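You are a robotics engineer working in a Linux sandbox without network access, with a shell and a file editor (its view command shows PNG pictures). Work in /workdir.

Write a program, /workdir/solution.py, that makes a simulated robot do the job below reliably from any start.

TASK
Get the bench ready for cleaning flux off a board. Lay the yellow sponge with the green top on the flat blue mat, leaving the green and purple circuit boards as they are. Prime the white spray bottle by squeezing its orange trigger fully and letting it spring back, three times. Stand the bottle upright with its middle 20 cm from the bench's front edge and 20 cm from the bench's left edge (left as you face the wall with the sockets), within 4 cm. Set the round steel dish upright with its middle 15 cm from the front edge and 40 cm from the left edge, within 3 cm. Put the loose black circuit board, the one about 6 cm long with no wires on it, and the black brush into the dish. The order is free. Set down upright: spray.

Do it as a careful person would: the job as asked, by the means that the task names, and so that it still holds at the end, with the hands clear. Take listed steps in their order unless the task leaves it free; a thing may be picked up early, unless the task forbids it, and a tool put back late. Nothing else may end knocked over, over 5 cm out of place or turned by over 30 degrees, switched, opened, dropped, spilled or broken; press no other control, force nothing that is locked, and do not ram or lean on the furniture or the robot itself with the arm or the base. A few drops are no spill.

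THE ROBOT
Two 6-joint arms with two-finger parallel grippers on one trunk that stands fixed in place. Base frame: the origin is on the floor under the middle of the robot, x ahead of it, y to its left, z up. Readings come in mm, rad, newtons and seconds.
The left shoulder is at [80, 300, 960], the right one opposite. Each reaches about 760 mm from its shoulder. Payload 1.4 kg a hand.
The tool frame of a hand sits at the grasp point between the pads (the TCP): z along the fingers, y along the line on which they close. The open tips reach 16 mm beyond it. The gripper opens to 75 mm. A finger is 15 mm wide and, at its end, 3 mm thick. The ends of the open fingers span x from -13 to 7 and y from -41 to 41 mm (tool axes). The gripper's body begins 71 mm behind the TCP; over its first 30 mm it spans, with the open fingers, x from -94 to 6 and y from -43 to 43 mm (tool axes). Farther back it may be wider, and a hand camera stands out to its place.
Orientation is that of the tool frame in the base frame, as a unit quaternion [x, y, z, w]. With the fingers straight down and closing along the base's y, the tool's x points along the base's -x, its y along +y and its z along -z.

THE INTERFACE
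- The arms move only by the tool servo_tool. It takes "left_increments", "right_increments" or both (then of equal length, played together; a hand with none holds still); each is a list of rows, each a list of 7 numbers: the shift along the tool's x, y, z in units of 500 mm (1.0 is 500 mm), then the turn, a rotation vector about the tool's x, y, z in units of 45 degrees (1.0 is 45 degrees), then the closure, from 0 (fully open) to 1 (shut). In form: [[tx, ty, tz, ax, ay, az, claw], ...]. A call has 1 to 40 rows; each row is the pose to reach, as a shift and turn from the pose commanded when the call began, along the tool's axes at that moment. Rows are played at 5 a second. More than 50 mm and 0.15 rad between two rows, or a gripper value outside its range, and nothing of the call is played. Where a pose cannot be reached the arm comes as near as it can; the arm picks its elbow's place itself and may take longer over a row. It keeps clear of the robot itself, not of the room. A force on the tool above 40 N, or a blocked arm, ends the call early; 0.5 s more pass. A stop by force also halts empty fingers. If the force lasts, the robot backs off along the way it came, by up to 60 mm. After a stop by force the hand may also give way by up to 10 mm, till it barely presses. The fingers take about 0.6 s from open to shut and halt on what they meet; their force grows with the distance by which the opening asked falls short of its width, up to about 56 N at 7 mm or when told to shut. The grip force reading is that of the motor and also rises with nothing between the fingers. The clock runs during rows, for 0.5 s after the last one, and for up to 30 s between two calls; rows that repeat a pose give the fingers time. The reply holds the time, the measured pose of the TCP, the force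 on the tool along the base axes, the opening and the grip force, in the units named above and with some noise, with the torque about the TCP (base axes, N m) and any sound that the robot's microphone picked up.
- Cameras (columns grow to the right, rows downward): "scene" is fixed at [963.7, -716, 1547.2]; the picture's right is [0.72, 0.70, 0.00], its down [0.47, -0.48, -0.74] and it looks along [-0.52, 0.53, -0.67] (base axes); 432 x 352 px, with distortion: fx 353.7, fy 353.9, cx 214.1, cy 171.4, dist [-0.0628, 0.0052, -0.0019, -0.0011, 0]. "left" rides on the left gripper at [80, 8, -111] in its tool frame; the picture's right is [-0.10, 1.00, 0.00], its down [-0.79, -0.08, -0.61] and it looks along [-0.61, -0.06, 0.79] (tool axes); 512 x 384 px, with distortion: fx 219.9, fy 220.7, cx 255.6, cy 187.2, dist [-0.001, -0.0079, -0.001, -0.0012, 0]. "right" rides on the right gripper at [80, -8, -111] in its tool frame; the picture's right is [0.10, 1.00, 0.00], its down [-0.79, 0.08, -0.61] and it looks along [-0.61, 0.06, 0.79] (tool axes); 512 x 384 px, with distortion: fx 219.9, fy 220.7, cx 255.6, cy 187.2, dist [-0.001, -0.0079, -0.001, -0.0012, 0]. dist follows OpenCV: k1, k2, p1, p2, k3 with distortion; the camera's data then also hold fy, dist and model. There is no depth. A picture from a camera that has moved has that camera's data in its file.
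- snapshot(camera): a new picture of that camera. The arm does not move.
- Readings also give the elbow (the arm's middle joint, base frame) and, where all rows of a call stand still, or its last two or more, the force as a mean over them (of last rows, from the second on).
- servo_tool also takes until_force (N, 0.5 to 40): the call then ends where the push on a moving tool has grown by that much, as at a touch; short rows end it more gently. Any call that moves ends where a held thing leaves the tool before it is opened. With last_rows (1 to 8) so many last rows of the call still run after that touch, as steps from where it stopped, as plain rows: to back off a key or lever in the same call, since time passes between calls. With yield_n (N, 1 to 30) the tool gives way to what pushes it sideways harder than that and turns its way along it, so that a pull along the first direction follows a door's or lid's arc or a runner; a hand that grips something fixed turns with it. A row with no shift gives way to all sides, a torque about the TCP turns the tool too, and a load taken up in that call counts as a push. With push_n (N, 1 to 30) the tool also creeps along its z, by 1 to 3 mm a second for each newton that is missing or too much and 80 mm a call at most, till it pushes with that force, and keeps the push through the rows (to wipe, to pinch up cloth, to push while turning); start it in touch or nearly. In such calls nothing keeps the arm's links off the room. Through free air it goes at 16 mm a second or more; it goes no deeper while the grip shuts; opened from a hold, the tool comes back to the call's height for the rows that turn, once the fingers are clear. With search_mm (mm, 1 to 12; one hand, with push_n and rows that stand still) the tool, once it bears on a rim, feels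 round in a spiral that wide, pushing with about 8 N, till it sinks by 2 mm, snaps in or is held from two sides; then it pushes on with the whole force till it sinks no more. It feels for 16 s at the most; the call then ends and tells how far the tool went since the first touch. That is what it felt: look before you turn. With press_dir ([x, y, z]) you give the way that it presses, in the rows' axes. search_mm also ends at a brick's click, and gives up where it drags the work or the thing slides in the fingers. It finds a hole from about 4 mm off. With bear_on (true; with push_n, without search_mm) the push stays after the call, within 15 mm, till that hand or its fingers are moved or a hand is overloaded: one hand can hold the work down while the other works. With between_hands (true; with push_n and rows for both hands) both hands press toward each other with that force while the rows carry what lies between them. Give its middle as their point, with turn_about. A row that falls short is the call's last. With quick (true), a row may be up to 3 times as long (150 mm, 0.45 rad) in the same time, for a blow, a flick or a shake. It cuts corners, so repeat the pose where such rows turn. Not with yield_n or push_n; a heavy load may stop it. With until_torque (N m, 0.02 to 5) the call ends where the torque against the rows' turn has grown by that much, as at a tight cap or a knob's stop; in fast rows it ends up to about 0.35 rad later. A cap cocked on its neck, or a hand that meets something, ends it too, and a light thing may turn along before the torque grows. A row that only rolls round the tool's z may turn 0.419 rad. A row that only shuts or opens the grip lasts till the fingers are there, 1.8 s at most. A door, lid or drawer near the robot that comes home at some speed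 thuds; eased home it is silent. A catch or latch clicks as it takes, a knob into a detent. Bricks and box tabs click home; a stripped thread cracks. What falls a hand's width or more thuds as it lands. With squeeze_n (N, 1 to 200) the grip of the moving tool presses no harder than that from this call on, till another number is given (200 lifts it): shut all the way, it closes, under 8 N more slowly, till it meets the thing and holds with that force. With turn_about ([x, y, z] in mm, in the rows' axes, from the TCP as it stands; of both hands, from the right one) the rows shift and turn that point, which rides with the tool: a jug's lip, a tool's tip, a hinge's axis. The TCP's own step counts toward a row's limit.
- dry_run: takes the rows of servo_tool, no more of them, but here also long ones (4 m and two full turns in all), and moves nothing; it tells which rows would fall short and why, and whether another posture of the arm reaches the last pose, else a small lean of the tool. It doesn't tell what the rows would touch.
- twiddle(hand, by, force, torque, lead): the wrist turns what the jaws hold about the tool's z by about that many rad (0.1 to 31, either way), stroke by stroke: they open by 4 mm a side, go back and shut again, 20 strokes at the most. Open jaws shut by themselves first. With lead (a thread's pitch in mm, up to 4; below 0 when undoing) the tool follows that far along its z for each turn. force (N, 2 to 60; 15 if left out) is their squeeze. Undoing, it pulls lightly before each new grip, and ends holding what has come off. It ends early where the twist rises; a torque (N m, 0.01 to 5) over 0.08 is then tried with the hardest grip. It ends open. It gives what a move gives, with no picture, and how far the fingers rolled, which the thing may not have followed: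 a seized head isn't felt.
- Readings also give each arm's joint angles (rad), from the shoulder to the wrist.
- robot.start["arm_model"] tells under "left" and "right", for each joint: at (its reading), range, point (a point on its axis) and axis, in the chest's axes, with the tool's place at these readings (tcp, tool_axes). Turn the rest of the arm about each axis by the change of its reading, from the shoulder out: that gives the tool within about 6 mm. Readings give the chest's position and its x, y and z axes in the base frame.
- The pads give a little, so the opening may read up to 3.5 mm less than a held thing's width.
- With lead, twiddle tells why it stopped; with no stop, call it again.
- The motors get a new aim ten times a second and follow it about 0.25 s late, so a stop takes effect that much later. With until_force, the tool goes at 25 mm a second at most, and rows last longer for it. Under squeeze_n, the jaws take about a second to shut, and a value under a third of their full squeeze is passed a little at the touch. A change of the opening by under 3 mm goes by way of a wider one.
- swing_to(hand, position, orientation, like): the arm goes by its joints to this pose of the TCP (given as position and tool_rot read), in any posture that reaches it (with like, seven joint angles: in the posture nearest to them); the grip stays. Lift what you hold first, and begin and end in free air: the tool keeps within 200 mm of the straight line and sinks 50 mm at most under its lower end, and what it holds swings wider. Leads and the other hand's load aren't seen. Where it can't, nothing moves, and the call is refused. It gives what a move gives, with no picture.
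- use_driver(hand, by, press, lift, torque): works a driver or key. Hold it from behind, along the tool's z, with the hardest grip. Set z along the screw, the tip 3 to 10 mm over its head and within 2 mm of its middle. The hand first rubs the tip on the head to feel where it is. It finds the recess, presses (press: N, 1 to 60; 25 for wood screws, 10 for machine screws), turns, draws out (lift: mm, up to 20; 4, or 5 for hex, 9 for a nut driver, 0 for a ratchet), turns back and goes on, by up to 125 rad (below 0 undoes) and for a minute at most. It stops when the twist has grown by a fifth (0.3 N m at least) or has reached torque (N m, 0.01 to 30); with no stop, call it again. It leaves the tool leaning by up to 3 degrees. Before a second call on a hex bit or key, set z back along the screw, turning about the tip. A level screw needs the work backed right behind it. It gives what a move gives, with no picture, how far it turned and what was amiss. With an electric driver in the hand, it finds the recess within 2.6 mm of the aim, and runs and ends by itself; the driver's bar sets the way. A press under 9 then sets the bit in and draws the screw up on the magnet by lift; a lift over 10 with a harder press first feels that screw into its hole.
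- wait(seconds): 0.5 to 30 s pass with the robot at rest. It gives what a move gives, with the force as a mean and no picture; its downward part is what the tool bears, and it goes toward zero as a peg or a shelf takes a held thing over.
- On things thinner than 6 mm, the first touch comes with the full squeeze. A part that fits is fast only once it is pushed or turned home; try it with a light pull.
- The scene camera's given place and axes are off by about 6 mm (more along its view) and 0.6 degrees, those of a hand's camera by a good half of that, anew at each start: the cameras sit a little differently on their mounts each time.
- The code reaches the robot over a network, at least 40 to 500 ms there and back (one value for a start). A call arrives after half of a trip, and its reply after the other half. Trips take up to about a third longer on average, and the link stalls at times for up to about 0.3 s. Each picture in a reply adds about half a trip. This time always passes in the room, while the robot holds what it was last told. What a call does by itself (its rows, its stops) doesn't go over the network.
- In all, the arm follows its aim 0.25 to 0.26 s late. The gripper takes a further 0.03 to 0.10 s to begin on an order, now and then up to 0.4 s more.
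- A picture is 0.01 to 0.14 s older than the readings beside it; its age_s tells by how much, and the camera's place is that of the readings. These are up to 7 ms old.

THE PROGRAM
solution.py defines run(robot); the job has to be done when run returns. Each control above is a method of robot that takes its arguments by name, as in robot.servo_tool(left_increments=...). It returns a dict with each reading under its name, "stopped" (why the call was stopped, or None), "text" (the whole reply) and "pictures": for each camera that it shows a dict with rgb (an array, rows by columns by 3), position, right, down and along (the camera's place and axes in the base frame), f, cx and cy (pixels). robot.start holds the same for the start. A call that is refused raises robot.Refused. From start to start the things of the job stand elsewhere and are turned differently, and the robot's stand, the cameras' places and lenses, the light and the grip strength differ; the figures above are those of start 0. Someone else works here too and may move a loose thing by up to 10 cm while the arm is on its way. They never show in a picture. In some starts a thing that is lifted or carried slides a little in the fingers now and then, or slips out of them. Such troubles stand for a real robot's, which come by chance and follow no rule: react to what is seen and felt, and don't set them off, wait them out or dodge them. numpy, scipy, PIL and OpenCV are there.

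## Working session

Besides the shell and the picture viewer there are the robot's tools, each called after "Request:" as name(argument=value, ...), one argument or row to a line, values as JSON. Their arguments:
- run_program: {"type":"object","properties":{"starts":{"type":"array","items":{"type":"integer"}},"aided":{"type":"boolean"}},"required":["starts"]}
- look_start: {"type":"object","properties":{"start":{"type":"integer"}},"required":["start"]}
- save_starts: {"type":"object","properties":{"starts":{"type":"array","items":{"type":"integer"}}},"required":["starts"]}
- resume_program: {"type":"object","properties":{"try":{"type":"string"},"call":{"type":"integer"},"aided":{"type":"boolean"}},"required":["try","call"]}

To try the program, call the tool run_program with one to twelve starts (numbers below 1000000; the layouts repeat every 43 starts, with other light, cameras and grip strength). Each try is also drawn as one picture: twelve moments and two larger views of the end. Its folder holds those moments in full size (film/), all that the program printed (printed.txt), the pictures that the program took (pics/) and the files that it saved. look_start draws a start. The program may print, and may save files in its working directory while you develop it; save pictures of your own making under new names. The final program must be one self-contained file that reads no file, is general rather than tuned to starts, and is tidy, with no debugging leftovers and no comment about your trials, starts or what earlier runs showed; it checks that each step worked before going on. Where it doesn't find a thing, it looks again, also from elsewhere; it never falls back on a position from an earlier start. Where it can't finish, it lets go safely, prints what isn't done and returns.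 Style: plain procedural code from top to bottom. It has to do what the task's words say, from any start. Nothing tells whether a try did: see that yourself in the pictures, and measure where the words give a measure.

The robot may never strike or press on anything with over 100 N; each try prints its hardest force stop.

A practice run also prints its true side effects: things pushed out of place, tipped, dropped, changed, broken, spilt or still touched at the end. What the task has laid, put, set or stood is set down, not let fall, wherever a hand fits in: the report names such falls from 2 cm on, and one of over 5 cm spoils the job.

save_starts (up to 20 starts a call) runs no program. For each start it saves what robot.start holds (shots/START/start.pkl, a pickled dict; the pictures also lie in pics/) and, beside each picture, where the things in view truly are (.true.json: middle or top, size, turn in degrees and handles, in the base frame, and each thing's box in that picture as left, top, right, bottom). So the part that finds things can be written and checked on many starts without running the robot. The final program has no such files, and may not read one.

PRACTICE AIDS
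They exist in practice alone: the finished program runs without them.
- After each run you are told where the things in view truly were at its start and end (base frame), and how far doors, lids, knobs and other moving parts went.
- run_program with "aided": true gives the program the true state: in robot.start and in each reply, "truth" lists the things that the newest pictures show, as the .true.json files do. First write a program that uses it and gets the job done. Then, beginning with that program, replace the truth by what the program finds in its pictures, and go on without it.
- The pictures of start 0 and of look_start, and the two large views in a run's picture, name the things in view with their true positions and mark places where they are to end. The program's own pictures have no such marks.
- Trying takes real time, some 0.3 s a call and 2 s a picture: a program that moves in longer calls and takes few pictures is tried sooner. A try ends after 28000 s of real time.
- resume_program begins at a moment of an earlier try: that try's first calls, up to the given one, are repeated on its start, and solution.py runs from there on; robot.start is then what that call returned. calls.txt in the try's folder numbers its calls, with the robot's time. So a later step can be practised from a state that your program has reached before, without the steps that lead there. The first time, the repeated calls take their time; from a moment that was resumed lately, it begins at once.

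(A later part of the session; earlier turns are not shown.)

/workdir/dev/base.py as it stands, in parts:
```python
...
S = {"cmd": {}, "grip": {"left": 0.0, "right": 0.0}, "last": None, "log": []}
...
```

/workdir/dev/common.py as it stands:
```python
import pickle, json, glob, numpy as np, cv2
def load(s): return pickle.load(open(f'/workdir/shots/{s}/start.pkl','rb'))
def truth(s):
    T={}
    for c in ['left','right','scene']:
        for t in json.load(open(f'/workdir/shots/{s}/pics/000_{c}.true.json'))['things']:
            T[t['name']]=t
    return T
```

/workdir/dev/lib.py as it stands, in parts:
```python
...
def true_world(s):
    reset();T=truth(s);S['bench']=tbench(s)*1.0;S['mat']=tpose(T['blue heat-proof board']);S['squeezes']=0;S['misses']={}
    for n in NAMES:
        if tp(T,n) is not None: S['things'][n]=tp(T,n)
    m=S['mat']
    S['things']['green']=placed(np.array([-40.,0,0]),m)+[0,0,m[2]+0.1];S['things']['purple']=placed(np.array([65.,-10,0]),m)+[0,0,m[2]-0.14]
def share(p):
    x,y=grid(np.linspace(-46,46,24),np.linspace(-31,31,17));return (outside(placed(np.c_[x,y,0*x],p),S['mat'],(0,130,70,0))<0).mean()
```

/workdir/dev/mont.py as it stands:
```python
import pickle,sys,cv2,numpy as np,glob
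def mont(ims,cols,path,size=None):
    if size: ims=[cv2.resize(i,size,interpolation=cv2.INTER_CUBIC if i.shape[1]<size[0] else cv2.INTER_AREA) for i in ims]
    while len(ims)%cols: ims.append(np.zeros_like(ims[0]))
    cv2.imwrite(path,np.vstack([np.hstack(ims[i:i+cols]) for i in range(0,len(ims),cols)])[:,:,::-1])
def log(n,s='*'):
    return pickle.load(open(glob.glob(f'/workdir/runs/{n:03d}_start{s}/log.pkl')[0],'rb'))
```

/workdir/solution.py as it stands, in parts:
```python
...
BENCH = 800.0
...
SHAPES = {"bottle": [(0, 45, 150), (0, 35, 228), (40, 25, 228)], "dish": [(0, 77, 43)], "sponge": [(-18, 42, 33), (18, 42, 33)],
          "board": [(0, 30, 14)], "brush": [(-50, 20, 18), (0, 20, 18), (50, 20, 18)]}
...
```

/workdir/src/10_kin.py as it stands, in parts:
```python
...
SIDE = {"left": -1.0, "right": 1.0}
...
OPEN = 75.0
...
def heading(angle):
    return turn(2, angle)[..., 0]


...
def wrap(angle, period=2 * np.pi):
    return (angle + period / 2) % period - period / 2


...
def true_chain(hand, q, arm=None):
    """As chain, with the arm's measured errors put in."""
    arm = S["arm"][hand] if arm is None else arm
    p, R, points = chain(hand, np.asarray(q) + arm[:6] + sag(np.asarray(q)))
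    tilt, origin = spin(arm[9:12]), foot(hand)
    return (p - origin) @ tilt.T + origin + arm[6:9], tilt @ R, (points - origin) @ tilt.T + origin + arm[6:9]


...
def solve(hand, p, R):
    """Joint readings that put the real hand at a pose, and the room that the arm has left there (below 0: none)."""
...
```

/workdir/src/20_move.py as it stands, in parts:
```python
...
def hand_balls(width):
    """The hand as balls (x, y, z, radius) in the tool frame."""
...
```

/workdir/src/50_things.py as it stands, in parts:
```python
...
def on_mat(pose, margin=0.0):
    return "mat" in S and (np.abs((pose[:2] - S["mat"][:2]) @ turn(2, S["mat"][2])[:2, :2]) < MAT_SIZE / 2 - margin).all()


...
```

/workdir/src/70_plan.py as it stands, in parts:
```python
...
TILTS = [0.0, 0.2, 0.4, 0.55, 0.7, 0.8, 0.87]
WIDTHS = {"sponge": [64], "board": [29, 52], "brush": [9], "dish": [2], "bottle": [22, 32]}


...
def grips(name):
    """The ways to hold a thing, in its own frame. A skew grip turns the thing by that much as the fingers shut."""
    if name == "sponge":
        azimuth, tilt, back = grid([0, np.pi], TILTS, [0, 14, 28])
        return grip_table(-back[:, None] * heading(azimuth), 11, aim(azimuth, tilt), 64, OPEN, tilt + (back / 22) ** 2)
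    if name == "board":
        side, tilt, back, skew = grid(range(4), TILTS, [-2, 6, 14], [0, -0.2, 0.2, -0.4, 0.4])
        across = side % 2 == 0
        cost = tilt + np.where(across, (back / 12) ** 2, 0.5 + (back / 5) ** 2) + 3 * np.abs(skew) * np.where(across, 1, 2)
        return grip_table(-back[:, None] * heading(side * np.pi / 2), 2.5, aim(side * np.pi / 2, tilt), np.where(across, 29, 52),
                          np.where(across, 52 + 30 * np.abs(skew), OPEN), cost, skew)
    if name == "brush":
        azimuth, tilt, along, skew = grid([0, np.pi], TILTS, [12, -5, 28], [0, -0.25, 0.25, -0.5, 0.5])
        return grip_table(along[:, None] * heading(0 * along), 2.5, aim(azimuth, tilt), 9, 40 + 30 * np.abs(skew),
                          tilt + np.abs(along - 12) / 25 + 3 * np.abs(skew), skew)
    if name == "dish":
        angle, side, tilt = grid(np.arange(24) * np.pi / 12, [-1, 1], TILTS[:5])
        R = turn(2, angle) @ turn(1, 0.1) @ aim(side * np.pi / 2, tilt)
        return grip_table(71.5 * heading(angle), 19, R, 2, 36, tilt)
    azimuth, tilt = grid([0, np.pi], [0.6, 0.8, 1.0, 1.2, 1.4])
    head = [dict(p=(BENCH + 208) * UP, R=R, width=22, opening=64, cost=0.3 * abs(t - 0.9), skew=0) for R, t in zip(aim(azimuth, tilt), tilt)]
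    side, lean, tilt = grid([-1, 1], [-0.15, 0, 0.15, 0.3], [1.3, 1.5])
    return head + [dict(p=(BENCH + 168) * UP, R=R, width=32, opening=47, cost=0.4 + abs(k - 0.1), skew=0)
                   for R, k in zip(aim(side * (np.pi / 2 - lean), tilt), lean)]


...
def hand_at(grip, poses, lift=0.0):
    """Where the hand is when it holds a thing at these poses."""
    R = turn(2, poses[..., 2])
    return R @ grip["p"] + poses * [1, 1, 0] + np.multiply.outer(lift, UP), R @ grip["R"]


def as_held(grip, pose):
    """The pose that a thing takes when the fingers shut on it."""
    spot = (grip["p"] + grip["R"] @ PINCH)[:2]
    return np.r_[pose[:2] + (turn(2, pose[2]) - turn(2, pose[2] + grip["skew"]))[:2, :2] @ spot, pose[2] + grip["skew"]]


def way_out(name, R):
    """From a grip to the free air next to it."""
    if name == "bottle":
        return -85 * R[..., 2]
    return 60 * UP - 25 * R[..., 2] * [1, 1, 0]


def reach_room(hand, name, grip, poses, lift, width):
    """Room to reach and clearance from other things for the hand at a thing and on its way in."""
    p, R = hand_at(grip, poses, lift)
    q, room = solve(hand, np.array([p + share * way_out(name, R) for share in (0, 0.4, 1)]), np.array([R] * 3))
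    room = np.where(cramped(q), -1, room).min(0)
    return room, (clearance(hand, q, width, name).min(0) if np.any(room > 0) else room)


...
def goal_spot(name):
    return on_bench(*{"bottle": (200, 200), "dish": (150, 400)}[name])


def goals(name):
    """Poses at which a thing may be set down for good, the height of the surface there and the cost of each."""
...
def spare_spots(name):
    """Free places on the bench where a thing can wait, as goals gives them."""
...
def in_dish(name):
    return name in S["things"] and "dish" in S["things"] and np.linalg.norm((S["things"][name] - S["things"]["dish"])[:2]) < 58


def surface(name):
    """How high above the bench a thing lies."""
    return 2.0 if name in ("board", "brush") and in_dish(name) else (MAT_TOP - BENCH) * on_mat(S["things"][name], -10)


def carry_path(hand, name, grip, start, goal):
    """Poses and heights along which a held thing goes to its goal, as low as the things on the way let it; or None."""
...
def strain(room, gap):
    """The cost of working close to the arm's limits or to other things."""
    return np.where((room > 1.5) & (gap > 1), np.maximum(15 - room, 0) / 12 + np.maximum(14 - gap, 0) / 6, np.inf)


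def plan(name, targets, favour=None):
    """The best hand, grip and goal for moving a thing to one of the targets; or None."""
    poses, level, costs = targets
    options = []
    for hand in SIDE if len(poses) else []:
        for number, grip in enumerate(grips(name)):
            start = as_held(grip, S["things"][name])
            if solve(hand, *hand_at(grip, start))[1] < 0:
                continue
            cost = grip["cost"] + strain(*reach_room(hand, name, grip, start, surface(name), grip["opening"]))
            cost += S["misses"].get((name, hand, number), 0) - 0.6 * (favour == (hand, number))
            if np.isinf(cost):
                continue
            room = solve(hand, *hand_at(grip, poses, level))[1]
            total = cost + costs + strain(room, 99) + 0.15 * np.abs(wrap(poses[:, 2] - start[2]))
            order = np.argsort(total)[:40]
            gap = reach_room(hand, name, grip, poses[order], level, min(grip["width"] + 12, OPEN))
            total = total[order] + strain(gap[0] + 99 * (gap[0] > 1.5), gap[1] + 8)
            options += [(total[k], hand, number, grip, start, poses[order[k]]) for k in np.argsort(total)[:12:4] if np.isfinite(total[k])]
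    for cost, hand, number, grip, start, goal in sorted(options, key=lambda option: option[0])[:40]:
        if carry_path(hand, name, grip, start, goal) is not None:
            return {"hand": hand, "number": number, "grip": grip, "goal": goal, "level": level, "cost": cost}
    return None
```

```bash
cd /workdir; python3 - <<'E'
s=open('src/70_plan.py').read()
s=s.replace('heading(azimuth), 11, aim','heading(azimuth), 13, aim')
a=s.index('def plan(')
s=s[:a]+'''def ease_at(hand, name, grip, poses, level, costs):
    """The cost of setting a thing down, or taking it up, at each of the poses; only the most promising are fully checked."""
    total = costs + strain(solve(hand, *hand_at(grip, poses, level))[1], 99)
    order = np.argsort(total)[:60]
    room, gap = reach_room(hand, name, grip, poses[order], level, min(grip["width"] + 12, OPEN))
    checked = np.full(len(poses), np.inf)
    checked[order] = total[order] + strain(room + 99 * (room > 1.5), gap + 8)
    return checked


def plan(name, targets, favour=None):
    """The best hand, grip and goal for moving a thing to one of the targets; or None."""
    poses, level, costs = targets
    options = []
    for hand in SIDE if len(poses) else []:
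        for number, grip in enumerate(grips(name)):
            start = as_held(grip, S["things"][name])
            if solve(hand, *hand_at(grip, start))[1] < 0:
                continue
            cost = grip["cost"] + strain(*reach_room(hand, name, grip, start, surface(name), grip["opening"]))
            cost += S["misses"].get((name, hand, number), 0) - 0.6 * (favour == (hand, number))
            if np.isfinite(cost):
                total = cost + ease_at(hand, name, grip, poses, level, costs + 0.15 * np.abs(wrap(poses[:, 2] - start[2])))
                options += [(total[k], hand, number, grip, start, poses[k]) for k in np.argsort(total)[:12:4] if np.isfinite(total[k])]
    for cost, hand, number, grip, start, goal in sorted(options, key=lambda option: option[0])[:40]:
        path = carry_path(hand, name, grip, start, goal)
        if path is not None:
            return {"name": name, "hand": hand, "number": number, "grip": grip, "goal": goal, "path": path, "targets": targets, "cost": cost}
    return None


def out_of_the_way(other, move):
    """Targets for a thing at which it does not hinder a planned move."""
    p, R = hand_at(move["grip"], *move["path"])
    p, R = np.vstack([p, p + way_out(move["name"], R)]), np.vstack([R, R])
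    p, R, arm = true_chain(move["hand"], solve(move["hand"], p, R)[0])
    swept = np.concatenate([p[:, None] + hand_balls(OPEN)[::3, :3] @ np.swapaxes(R, 1, 2), arm], 1).reshape(-1, 3)
    swept = swept[swept[:, 2] < BENCH + SHAPES[other][-1][4] + 60]
    poses, level, costs = spare_spots(other)
    if other in ("bottle", "dish"):
        final = goals(other)
        poses, costs = np.vstack([poses, final[0]]), np.r_[costs + 3, final[2]]
    free = np.array([np.linalg.norm((swept - pose)[:, :2], axis=1).min() > 115 for pose in poses], bool)
    return poses[free], level, costs[free]


def next_move(name):
    """The move that brings a thing to its goal; else one that clears its way, or one that lays it where a better grip can take it."""
    targets = goals(name)
    if not len(targets[0]):
        return None
    direct = plan(name, targets)
    endings = [(grip["cost"] + ease_at(hand, name, grip, *targets).min(), hand, grip) for hand in SIDE for grip in grips(name)
               if name == "sponge" or (direct is None and not grip["skew"])]
    endings = sorted([ending for ending in endings if np.isfinite(ending[0])], key=lambda ending: ending[0])
    enough = min([ending[0] for ending in endings], default=np.inf) + 0.8 if name == "sponge" else 6.0
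    if name == "sponge":
        enough = min(enough, targets[2].min() + 5)
    if direct and (direct["cost"] < enough or S["detours"].get(name, 0) > 2):
        return direct
    S["detours"][name] = S["detours"].get(name, 0) + 1
    for other in [other for other in MOVABLE if other != name and other in S["things"]]:
        pose = S["things"].pop(other)
        freed = plan(name, targets)
        S["things"][other] = pose
        move = freed and freed["cost"] < enough and plan(other, out_of_the_way(other, freed))
        if move:
            return move
    poses, level, costs = spare_spots(name)
    onward = [cost + ease_at(hand, name, grip, poses, level, costs) for cost, hand, grip in endings[:12] if cost < enough]
    return (onward and plan(name, (poses, level, np.min(onward, 0)))) or direct


'''
s=s.replace('WIDTHS = {"sponge": [64], "board": [29, 52], "brush": [9], "dish": [2], "bottle": [22, 32]}\n','MOVABLE = ["bottle", "sponge", "dish", "board", "brush"]\n')
open('src/70_plan.py','w').write(s)
E
cd dev; sed -i "s/S\['misses'\]={}/S['misses']={};S['detours']={}/" lib.py; cat > t2.py <<'E'
from lib import *
def done(n):
    p=S['things'][n]
    if n=='sponge': return on_mat(p,5)
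    if n in('board','brush'): return in_dish(n)
    return np.linalg.norm((p-goal_spot(n))[:2])<20
for s in map(int,sys.argv[1:]):
    true_world(s);line=f'{s:2d}'
    for k in range(10):
        P=None
        for n in ('sponge','bottle','dish','board','brush'):
            if n in S['things'] and not done(n):
                t=time.time();P=next_move(n)
                if P: break
                line+=f' | {n} NONE'
        if P is None: break
        g=P['grip'];path=P['path'];m=P['name'];S['things'][m]=P['goal']
        if m in('sponge','bottle') or m!=n or not done(m):
            line+=f" | {m[:3]}{'' if done(m) else '*'} {P['hand'][0]} c{P['cost']:.1f} t{np.arccos(-g['R'][2,2]):.2f} w{g['width']} h{path[1].max():.0f} {time.time()-t:.1f}s"
            if m=='sponge' and done(m): line+=f" cov{share(P['goal']):.2f} {((P['goal']-S['mat'])[:2]).round()}"
    print(line,flush=True)
E
(python3 t2.py $(seq 0 14) > o1.txt 2>&1 &); python3 t2.py $(seq 15 29) > o2.txt 2>&1; sleep 5; cat o1.txt o2.txt
```

```text
 0 | spo l c5.3 t0.87 w64 h26 1.2s cov0.73 [-28. 112.] | bot l c0.5 t1.30 w32 h16 0.4s
 1 | spo l c4.9 t0.70 w64 h36 1.7s cov0.77 [-20. 112.] | bot l c0.4 t1.20 w22 h16 0.6s
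 2 | spo l c4.9 t0.80 w64 h36 1.8s cov0.77 [-20. 112.] | bot l c0.7 t0.80 w22 h16 0.6s
 3 | spo l c5.0 t0.80 w64 h36 1.8s cov0.77 [-20. 112.] | bot r c0.5 t1.40 w22 h16 0.4s
 4 | spo l c5.0 t0.80 w64 h36 1.4s cov0.77 [-20. 112.] | bot l c0.6 t0.80 w22 h16 0.6s
 5 | spo l c5.1 t0.80 w64 h36 1.5s cov0.77 [-20. 112.] | bot l c0.5 t1.30 w32 h16 0.4s
 6 | spo r c6.3 t0.87 w64 h36 1.6s cov0.64 [  24. -120.] | bot l c0.6 t1.00 w22 h16 0.4s
 7 | bot* r c6.1 t1.50 w32 h26 2.3s | spo l c5.1 t0.70 w64 h36 1.4s cov0.77 [-20. 112.] | bot l c0.8 t1.40 w22 h16 0.5s
 8 | spo l c5.2 t0.70 w64 h36 1.2s cov0.76 [-24. 112.] | bot l c0.3 t1.20 w22 h16 0.5s
 9 | spo l c4.8 t0.70 w64 h36 1.5s cov0.77 [-20. 112.] | bot l c0.6 t1.00 w22 h16 0.6s
10 | spo l c4.8 t0.55 w64 h36 1.9s cov0.77 [-20. 112.] | bot l c0.7 t0.80 w22 h16 0.4s
11 | spo l c4.9 t0.70 w64 h36 1.3s cov0.77 [-20. 112.] | bot l c0.6 t1.30 w32 h16 0.3s
12 | spo l c4.8 t0.55 w64 h36 1.6s cov0.76 [-24. 112.] | bottle NONE | bottle NONE | bottle NONE | bottle NONE
13 | spo l c4.9 t0.80 w64 h26 1.2s cov0.77 [-20. 112.] | bot l c0.5 t1.00 w22 h16 0.5s
14 | spo l c5.0 t0.70 w64 h36 1.7s cov0.77 [-20. 112.] | bot r c1.0 t1.50 w32 h16 0.3s
15 | spo l c4.9 t0.80 w64 h26 1.2s cov0.77 [-20. 112.] | bot l c2.1 t0.80 w22 h16 0.3s
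16 | spo r c6.6 t0.87 w64 h36 2.5s cov0.65 [ -26. -119.] | bot l c1.0 t0.80 w22 h16 0.4s
17 | spo l c4.9 t0.80 w64 h26 1.1s cov0.77 [-20. 112.] | bot l c0.7 t0.80 w22 h16 0.3s
18 | spo l c6.4 t0.70 w64 h16 1.1s cov0.63 [-59.  98.] | bot r c0.2 t1.40 w22 h16 0.4s
19 | spo l c4.9 t0.80 w64 h36 1.4s cov0.77 [-20. 112.] | bot l c0.7 t0.80 w22 h16 0.3s
20 | spo l c4.8 t0.40 w64 h36 2.2s cov0.77 [-20. 112.] | bot l c0.7 t1.30 w32 h16 0.5s
21 | spo l c4.7 t0.40 w64 h36 2.2s cov0.77 [-20. 112.] | bot l c0.7 t1.00 w22 h16 0.6s
22 | spo r c6.9 t0.87 w64 h36 2.3s cov0.65 [ -20. -120.] | bot l c0.8 t1.30 w32 h16 0.5s
23 | spo l c4.9 t0.80 w64 h36 1.4s cov0.77 [-20. 112.] | bot l c0.5 t1.30 w32 h16 0.3s
24 | bot* r c5.6 t1.40 w22 h48 1.9s | spo l c5.3 t0.87 w64 h36 1.0s cov0.73 [-28. 112.] | bot r c0.3 t1.20 w22 h26 0.4s
25 | bot* r c5.8 t1.30 w32 h48 2.0s | spo l c4.9 t0.70 w64 h36 1.5s cov0.77 [-20. 112.] | bot r c0.6 t1.20 w22 h26 0.5s
26 | spo r c10.3 t0.70 w64 h26 2.1s cov0.64 [  24. -120.] | bot l c0.5 t1.00 w22 h16 0.4s
27 | spo l c4.9 t0.55 w64 h36 1.8s cov0.77 [-20. 112.] | bot l c0.5 t0.80 w22 h16 0.4s
28 | bot* r c6.8 t1.20 w22 h36 2.8s | spo l c5.0 t0.70 w64 h36 1.6s cov0.77 [-20. 112.] | bot r c0.5 t1.20 w22 h36 0.4s
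29 | spo l c5.1 t0.80 w64 h36 1.3s cov0.77 [-20. 112.] | bot l c0.5 t1.30 w32 h16 0.4s
```

```bash
cd /workdir; ls -la . src dev; cat src/00_head.py src/10_kin.py src/20_move.py
```

```text
.:
total 72
drwxr-xr-x  9 agent agent  4096 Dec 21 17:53 .
drwxr-xr-x 22 root  root   4096 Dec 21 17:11 ..
drwxr-xr-x  2 agent agent  4096 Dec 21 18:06 __pycache__
drwxr-xr-x  2 agent agent  4096 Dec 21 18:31 dev
drwxr-xr-x  2 agent agent  4096 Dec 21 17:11 pics
drwxr-xr-x 22 agent agent  4096 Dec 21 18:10 runs
drwxr-xr-x 32 agent agent  4096 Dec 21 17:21 shots
-rw-r--r--  1 agent agent 35138 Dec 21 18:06 solution.py
drwxr-xr-x  2 agent agent  4096 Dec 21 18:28 src
drwxr-xr-x  3 agent agent  4096 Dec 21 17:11 start0

dev:
total 15296
drwxr-xr-x 2 agent agent    4096 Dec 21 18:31 .
drwxr-xr-x 9 agent agent    4096 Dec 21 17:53 ..
-rw-r--r-- 1 agent agent 1896810 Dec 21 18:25 a.png
-rw-r--r-- 1 agent agent    1244 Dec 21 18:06 aid.py
-rw-r--r-- 1 agent agent  590588 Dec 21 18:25 b.png
-rw-r--r-- 1 agent agent    4447 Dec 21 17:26 base.py
-rw-r--r-- 1 agent agent  375751 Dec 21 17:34 cal1.pkl
-rw-r--r-- 1 agent agent    3807 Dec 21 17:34 cal1.py
-rw-r--r-- 1 agent agent    2645 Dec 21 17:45 cal2.py
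-rw-r--r-- 1 agent agent     835 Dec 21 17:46 cal3.py
-rw-r--r-- 1 agent agent    3223 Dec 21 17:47 cal4.py
-rw-r--r-- 1 agent agent     312 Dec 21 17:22 common.py
-rw-r--r-- 1 agent agent    1119 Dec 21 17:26 e1.py
-rw-r--r-- 1 agent agent    1180 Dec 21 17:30 e2.py
-rw-r--r-- 1 agent agent    1550 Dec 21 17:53 e3.py
-rw-r--r-- 1 agent agent    1421 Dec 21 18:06 e4.py
-rw-r--r-- 1 agent agent     526 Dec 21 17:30 fake.py
-rw-r--r-- 1 agent agent    1311 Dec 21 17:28 geo.py
-rw-r--r-- 1 agent agent     797 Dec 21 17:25 kin0.py
-rw-r--r-- 1 agent agent    3724 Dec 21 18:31 lib.py
-rw-r--r-- 1 agent agent 2479804 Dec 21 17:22 m0.png
-rw-r--r-- 1 agent agent 2539444 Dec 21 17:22 m12.png
-rw-r--r-- 1 agent agent 2541001 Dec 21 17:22 m18.png
-rw-r--r-- 1 agent agent 2574399 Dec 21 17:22 m24.png
-rw-r--r-- 1 agent agent 2542530 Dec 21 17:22 m6.png
-rw-r--r-- 1 agent agent      96 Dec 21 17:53 mk.sh
-rw-r--r-- 1 agent agent     467 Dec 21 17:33 mont.py
-rw-r--r-- 1 agent agent    1364 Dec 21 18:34 o1.txt
-rw-r--r-- 1 agent agent    1411 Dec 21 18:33 o2.txt
-rw-r--r-- 1 agent agent    4287 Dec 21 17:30 plan.py
-rw-r--r-- 1 agent agent    2620 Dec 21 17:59 t.py
-rw-r--r-- 1 agent agent     988 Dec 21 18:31 t2.py

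src:
total 84
drwxr-xr-x 2 agent agent  4096 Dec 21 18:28 .
drwxr-xr-x 9 agent agent  4096 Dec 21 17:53 ..
-rw-r--r-- 1 agent agent   838 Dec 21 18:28 00_head.py
-rw-r--r-- 1 agent agent  4919 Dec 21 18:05 10_kin.py
-rw-r--r-- 1 agent agent  8452 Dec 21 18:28 20_move.py
-rw-r--r-- 1 agent agent  7651 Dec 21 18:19 30_pic.py
-rw-r--r-- 1 agent agent 11059 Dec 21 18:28 40_bench.py
-rw-r--r-- 1 agent agent 11387 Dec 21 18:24 50_things.py
-rw-r--r-- 1 agent agent  1129 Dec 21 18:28 60_view.py
-rw-r--r-- 1 agent agent 14529 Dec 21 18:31 70_plan.py
"""Gets the bench ready for cleaning flux off a board. Lengths are in mm and angles in rad, in the base frame."""
import cv2
import numpy as np
from scipy.ndimage import map_coordinates
from scipy.optimize import least_squares, minimize
from scipy.spatial.transform import Rotation

BENCH = 800.0
MAT_SIZE, MAT_TOP = np.array([260.0, 140.0]), BENCH + 4

# The room that each thing takes, as upright boxes with round corners: place along it, half length, half width, rounding, height.
SHAPES = {"bottle": [(0, 15, 0, 27, 140), (10, 35, 0, 17, 227)], "dish": [(0, 0, 0, 75, 43)], "sponge": [(0, 40, 25, 7, 35)],
          "board": [(0, 26, 14.5, 0, 13)], "brush": [(0, 68, 6, 0, 21)], "green": [(0, 35, 23, 0, 16)], "purple": [(0, 22, 16, 0, 8)]}

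S = {}  # the robot, its last reply, what it was last told and all that has been measured


# ---------------------------------------------------------------- the arms

SIDE = {"left": -1.0, "right": 1.0}
Q_LOW = np.array([-2.583, -1.536, 0.035, -1.536, 0.035, -2.059])
Q_HIGH = np.array([3.019, 2.059, 3.054, 1.536, 3.107, 2.059])
UPPER_ARM, FOREARM, FOREARM_BEND = 264.0, np.hypot(245.0, 60.0), np.arctan2(60.0, 245.0)
WRIST = 74.0
TOOL = np.array([44.0, 0.0, 166.3])
DOWN = np.diag([-1.0, 1.0, -1.0])
UP = np.array([0.0, 0.0, 1.0])
OPEN = 75.0
FINGERTIPS = np.array([[6.0, -39.0, 16.0], [6.0, 39.0, 16.0]])
HAND_OUTLINE = [np.array([[6, 37 * s, 16], [6, 41 * s, 16], [8, 60 * s, -55], [8, 63 * s, -74], [-45, 60 * s, -85], [-60, 35 * s, -71]], float)
                for s in (-1, 1)] + [np.array([[8, -60, -68], [8, 60, -68], [-30, 50, -140], [-30, -50, -140]], float)]

# What sets an arm apart from its readings: joint zeros, shift and tilt of its foot, turn and shift of its camera.
ARM_MEAN = np.array([0, 0.022, 0, 0.01, 0, 0, 0, 0, 0, 0, -0.02, 0, 0, 0, 0, 0, 0, 0])
ARM_SPREAD = np.array([0.012, 0.015, 0.015, 0.035, 0.035, 0.04, 8, 6, 4, 0.007, 0.007, 0.007] + [0.005] * 3 + [2.5] * 3)


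def turn(axis, angle):
    """Rotation matrix (or a stack of them) about the base's x, y or z."""
    c, s = np.cos(angle), np.sin(angle)
    i, j = (axis + 1) % 3, (axis + 2) % 3
    R = np.zeros(np.shape(angle) + (3, 3))
    R[..., axis, axis], R[..., i, i], R[..., j, j], R[..., i, j], R[..., j, i] = 1, c, c, -s, s
    return R


def spin(vector):
    return Rotation.from_rotvec(vector).as_matrix()


def heading(angle):
    return turn(2, angle)[..., 0]


def grid(*ranges):
    """All combinations of the given values, as one array for each range."""
    return [values.ravel() for values in np.meshgrid(*ranges, indexing="ij")]


def wrap(angle, period=2 * np.pi):
    return (angle + period / 2) % period - period / 2


def aim(azimuth, tilt, roll=0.0):
    """Tool axes with the fingers leaning from straight down toward the azimuth."""
    return turn(2, azimuth) @ turn(1, -tilt) @ DOWN @ turn(2, roll)


def foot(hand):
    return np.array([60.0, -300.0 * SIDE[hand], 960.0])


def chain(hand, q):
    """TCP, tool axes and points along the arm, for one set of joint angles or for many."""
    q, s = np.asarray(q), SIDE[hand]
    plane = turn(2, s * q[..., 0])
    lower = q[..., 1] + q[..., 2]
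    elbow = foot(hand) + 20.0 * plane[..., 0] + UPPER_ARM * (plane @ turn(1, q[..., 1]))[..., 2]
    knuckle = elbow + FOREARM * (plane @ turn(1, lower - FOREARM_BEND))[..., 2]
    link = plane @ turn(1, lower + q[..., 3] - np.pi)
    wrist = knuckle - WRIST * link[..., 2]
    R = link @ turn(0, -s * (q[..., 4] - np.pi / 2)) @ turn(2, -s * q[..., 5]) @ DOWN
    points = [wrist, wrist + 48 * link[..., 0], (wrist + knuckle) / 2] + [knuckle + (elbow - knuckle) * k / 5 for k in range(6)]
    return wrist + R @ TOOL, R, np.stack(points, -2)


def sag(q):
    """How far the wrist gives under the weight of the hand."""
    bend = np.zeros(np.shape(q))
    bend[..., 3] = -0.01 * np.sin(q[..., 1] + q[..., 2] + q[..., 3] - np.pi)
    return bend


def true_chain(hand, q, arm=None):
    """As chain, with the arm's measured errors put in."""
    arm = S["arm"][hand] if arm is None else arm
    p, R, points = chain(hand, np.asarray(q) + arm[:6] + sag(np.asarray(q)))
    tilt, origin = spin(arm[9:12]), foot(hand)
    return (p - origin) @ tilt.T + origin + arm[6:9], tilt @ R, (points - origin) @ tilt.T + origin + arm[6:9]


def angles(hand, p, R):
    """The inverse of chain, and by how much the arm could still stretch."""
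    s = SIDE[hand]
    w = p - foot(hand) - R @ TOOL
    azimuth = np.arctan2(w[..., 1], w[..., 0])
    M = turn(2, -azimuth) @ R @ DOWN
    pitch = np.arctan2(M[..., 0, 2], M[..., 2, 2])
    r, z = np.hypot(w[..., 0], w[..., 1]) - 20.0 + WRIST * np.sin(pitch), w[..., 2] + WRIST * np.cos(pitch)
    span = np.hypot(r, z)
    bend = np.arccos(np.clip((span ** 2 - UPPER_ARM ** 2 - FOREARM ** 2) / (2 * UPPER_ARM * FOREARM), -1, 1))
    shoulder = np.arctan2(r, z) - np.arctan2(FOREARM * np.sin(bend), UPPER_ARM + FOREARM * np.cos(bend))
    elbow = bend + FOREARM_BEND
    q = [s * azimuth, shoulder, elbow, pitch + np.pi - shoulder - elbow,
         np.pi / 2 + s * np.arcsin(np.clip(M[..., 1, 2], -1, 1)), -s * np.arctan2(M[..., 1, 0], M[..., 1, 1])]
    return np.stack(q, -1), UPPER_ARM + FOREARM - span


def solve(hand, p, R):
    """Joint readings that put the real hand at a pose, and the room that the arm has left there (below 0: none)."""
    arm = S["arm"][hand]
    tilt = spin(arm[9:12])
    q, stretch = angles(hand, foot(hand) + (p - foot(hand) - arm[6:9]) @ tilt, tilt.T @ R)
    q = q - arm[:6] - sag(q)
    return q, np.minimum(stretch, 150 * np.minimum(q - Q_LOW, Q_HIGH - q).min(-1))


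def joints(hand):
    return np.delete(np.array(S["reply"][hand + "_joint angles"], float), 2)


def hand_pose(hand):
    return true_chain(hand, joints(hand))[:2]


# ---------------------------------------------------------------- moving

FRICTION = np.array([0.002, 0.010, 0.008, 0.006, 0.006, 0.005])  # by how much each joint trails its command


def hand_balls(width):
    """The hand as balls (x, y, z, radius) in the tool frame."""
    balls = [(x, y, -88, 22) for x in (-12, -44, -76) for y in (-28, 0, 28)]
    balls += [(-44, 0, -125, 36), (82, 0, -115, 19), (45, 0, -125, 12), (10, 0, -135, 12)]
    for s in (-1, 1):
        y = s * width / 2
        balls += [(3, y + 2 * s, 12, 4), (-1, y + 3 * s, 3, 6), (-6, y + 4 * s, -10, 10), (-12, y + 7 * s, -28, 15),
                  (-8, y + 11 * s, -58, 18), (-38, y + 9 * s, -55, 18), (-70, y + 9 * s, -72, 22)]
    return np.array(balls, float)


def outside(points, pose, shape):
    """How far points lie outside a rounded box, seen from above."""
    along, half_length, half_width, rounding = shape[:4]
    local = np.abs((points[..., :2] - pose[:2]) @ turn(2, pose[2])[:2, :2] - [along, 0]) - [half_length, half_width]
    return np.linalg.norm(np.maximum(local, 0), axis=-1) + np.minimum(local.max(-1), 0) - rounding


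def gaps(points, but=None, ground=True):
    """Distance of points from the things, the bench, the tools along its back and the robot's own plate."""
    z = points[..., 2]
    gap = np.maximum(points[..., 0] - 165, z - 915)
    if ground:
        gap = np.minimum(gap, z - BENCH)
    if "bench" in S:
        gap = np.minimum(gap, np.maximum(435 - (points[..., :2] - S["bench"][:2]) @ heading(S["bench"][2])[:2], z - BENCH - 55))
    for name, pose in S["things"].items():
        for shape in SHAPES[name] if name != but else []:
            out, up = outside(points, pose, shape), z - BENCH - shape[4]
            if name == "dish" and but in ("board", "brush"):
                out = np.abs(out + 2) - 2
            gap = np.minimum(gap, np.hypot(np.maximum(out, 0), np.maximum(up, 0)) + np.minimum(np.maximum(out, up), 0))
    return gap


def clearance(hand, q, width=OPEN, at=None):
    """The least distance of arm and hand from everything else; at a thing, its fingers may come down to the bench."""
    p, R, arm = true_chain(hand, q)
    balls = hand_balls(width)
    points = p[..., None, :] + balls[:, :3] @ np.swapaxes(R, -1, -2)
    gap = np.minimum(gaps(points, at, False), points[..., 2] - BENCH + 50.0 * (balls[:, 2] > -40) * (at is not None)) - balls[:, 3]
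    return np.minimum(gap.min(-1), gaps(arm).min(-1) - 42)


def route(hand, start, goal, margin):
    """Joint angles to pass through so that the arm keeps clear of things, or None."""
    ends = clearance(hand, np.array([start, goal]))

    def free(a, b):
        q = np.linspace(a, b, int(np.abs(b - a).max() / 0.03) + 2)
        need = np.minimum(ends[0] - 1 + 100 * np.abs(q - start).max(1), ends[1] - 1 + 100 * np.abs(q - goal).max(1))
        return (clearance(hand, q) >= np.minimum(need, margin)).all()

    if free(start, goal):
        return [start, goal]
    rng = np.random.default_rng(0)
    low, high = np.maximum(Q_LOW + 0.05, [-1.3, -0.55, 0.5, -2, 0, -3]), np.minimum(Q_HIGH - 0.05, [1.3, 3, 2.4, 2, 4, 3])
    trees = [[[start]], [[goal]]]
    for k in range(4000):
        mine, other = trees[k % 2], trees[1 - k % 2]
        branch = mine[rng.integers(len(mine))]
        q = np.clip(branch[-1] + rng.normal(0, rng.choice([0.1, 0.3]), 6), low, high)
        if not free(branch[-1], q):
            continue
        mine.append(branch + [q])
        near = min(other, key=lambda path: np.abs(path[-1] - q).sum())
        if free(q, near[-1]):
            whole = mine[-1] + near[::-1] if k % 2 == 0 else near + mine[-1][::-1]
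            way, i = [start], 0
            while i < len(whole) - 1:
                i = next(j for j in range(len(whole) - 1, i, -1) if j == i + 1 or free(whole[i], whole[j]))
                way.append(whole[i])
            return way
    return None


def follow(hand, path, **options):
    """Plays joint angles as rows, leading each joint by its friction. Tells whether they ran to their end."""
    state = S[hand]
    for first in range(0, len(path), 30):
        p0, R0 = state["told"]
        poses = [state["told"]]
        for q in path[first:first + 30]:
            state["lead"] = np.clip(state["lead"] + 2 * (q - state["aim"]), -FRICTION, FRICTION)
            state["aim"] = q
            poses += between(poses[-1], chain(hand, q + state["lead"] + state["trim"])[:2], 49, 0.148)
        rows = [[*(R0.T @ (p - p0) / 500).tolist(), *(Rotation.from_matrix(R0.T @ R).as_rotvec() * 4 / np.pi).tolist(), state["grip"]]
                for p, R in poses[1:41]]
        S["reply"] = S["robot"].servo_tool(**{hand + "_increments": rows}, **options)
        state["told"] = poses[len(rows)]
        if S["reply"]["stopped"]:
            print("stopped:", S["reply"]["stopped"])  # debug
            swing(hand, joints(hand))
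            return False
    return True


def go_on_from(hand, q):
    S[hand].update(aim=q, told=chain(hand, q)[:2], lead=np.zeros(6), trim=np.zeros(6))


def swing(hand, q):
    """Commands a pose close by outright, so that the steps which follow start from a known one."""
    p, R, _ = chain(hand, q)
    try:
        S["reply"] = S["robot"].swing_to(hand=hand, position=p.tolist(), orientation=Rotation.from_matrix(R).as_quat().tolist(),
                                         like=np.insert(q, 2, 0).tolist())
    except S["robot"].Refused:
        q = joints(hand)
    go_on_from(hand, q)


def between(a, b, step, swing):
    """Poses on the straight way from a to b, without a."""
    twist = Rotation.from_matrix(a[1].T @ b[1]).as_rotvec()
    count = int(max(np.linalg.norm(b[0] - a[0]) / step, np.linalg.norm(twist) / swing)) + 1
    return [(a[0] + (b[0] - a[0]) * k / count, a[1] @ spin(twist * k / count)) for k in range(1, count + 1)]


def aimed(hand):
    return true_chain(hand, S[hand]["aim"])[:2]


def straight(hand, p, R=None, step=20.0, **options):
    """Moves the real hand along a straight line."""
    now = aimed(hand)
    path = [solve(hand, *pose)[0] for pose in between(now, (p, now[1] if R is None else R), step, step / 250)]
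    return follow(hand, path + path[-1:], **options)


def joint_path(hand, way, step):
    path = []
    for a, b in zip(way, way[1:]):
        p, R, _ = chain(hand, np.linspace(a, b, 21))
        swing = Rotation.from_matrix(np.swapaxes(R[:-1], 1, 2) @ R[1:]).magnitude()
        count = int(20 * max(np.linalg.norm(np.diff(p, axis=0), axis=1).max(), 330 * swing.max()) / step) + 1
        path += list(np.linspace(a, b, count + 1)[1:]) + [b]
    return path


def travel(hand, q):
    """Takes the empty hand to these joint angles, round whatever stands in the way."""
    way = route(hand, S[hand]["aim"], q, 45.0) or route(hand, S[hand]["aim"], q, 15.0)
    if way is None:
        return False
    S[hand]["trim"] = np.zeros(6)
    if not follow(hand, joint_path(hand, way, 36.0) + [q]):
        return False
    if np.abs(joints(hand) - q).max() > 0.05:
        swing(hand, q)
    return np.abs(joints(hand) - q).max() < 0.08


def settle(hand, within=1.5):
    """Adds to the command until the soft joints have brought the hand where it is aimed."""
    state = S[hand]
    for _ in range(4):
        (p, R), (wanted_p, wanted_R) = hand_pose(hand), aimed(hand)
        if np.linalg.norm(p - wanted_p) < within and Rotation.from_matrix(R.T @ wanted_R).magnitude() < within / 80:
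            break
        state["trim"] = np.clip(state["trim"] + state["aim"] - joints(hand), -0.12, 0.12)
        follow(hand, [state["aim"]] * 2)


def set_grip(hand, width, rows=4, **options):
    """Asks for an opening, with the arm at rest, and gives the opening that is reached."""
    S[hand]["grip"] = float(np.clip(1 - width / OPEN, 0, 1))
    follow(hand, [S[hand]["aim"]] * rows, **options)
    return S["reply"][hand + "_grip_width"]


def park(hand):
    """Folds the arm away to its own side, clear of the bench and of the scene camera's view."""
    s = SIDE[hand]
    return travel(hand, solve(hand, np.array([200.0, -s * 420, 1060]), aim(-s * 0.7, 0.35))[0])


def begin(robot):
    S.clear()
    S.update({"robot": robot, "reply": robot.start, "arm": {hand: ARM_MEAN.copy() for hand in SIDE}, "scene": np.zeros(6),
              "mount": {}, "things": {}})
    for hand in SIDE:
        S[hand] = {"grip": 0.0}
        go_on_from(hand, joints(hand))
        make_view(hand, robot.start["pictures"][hand])
```

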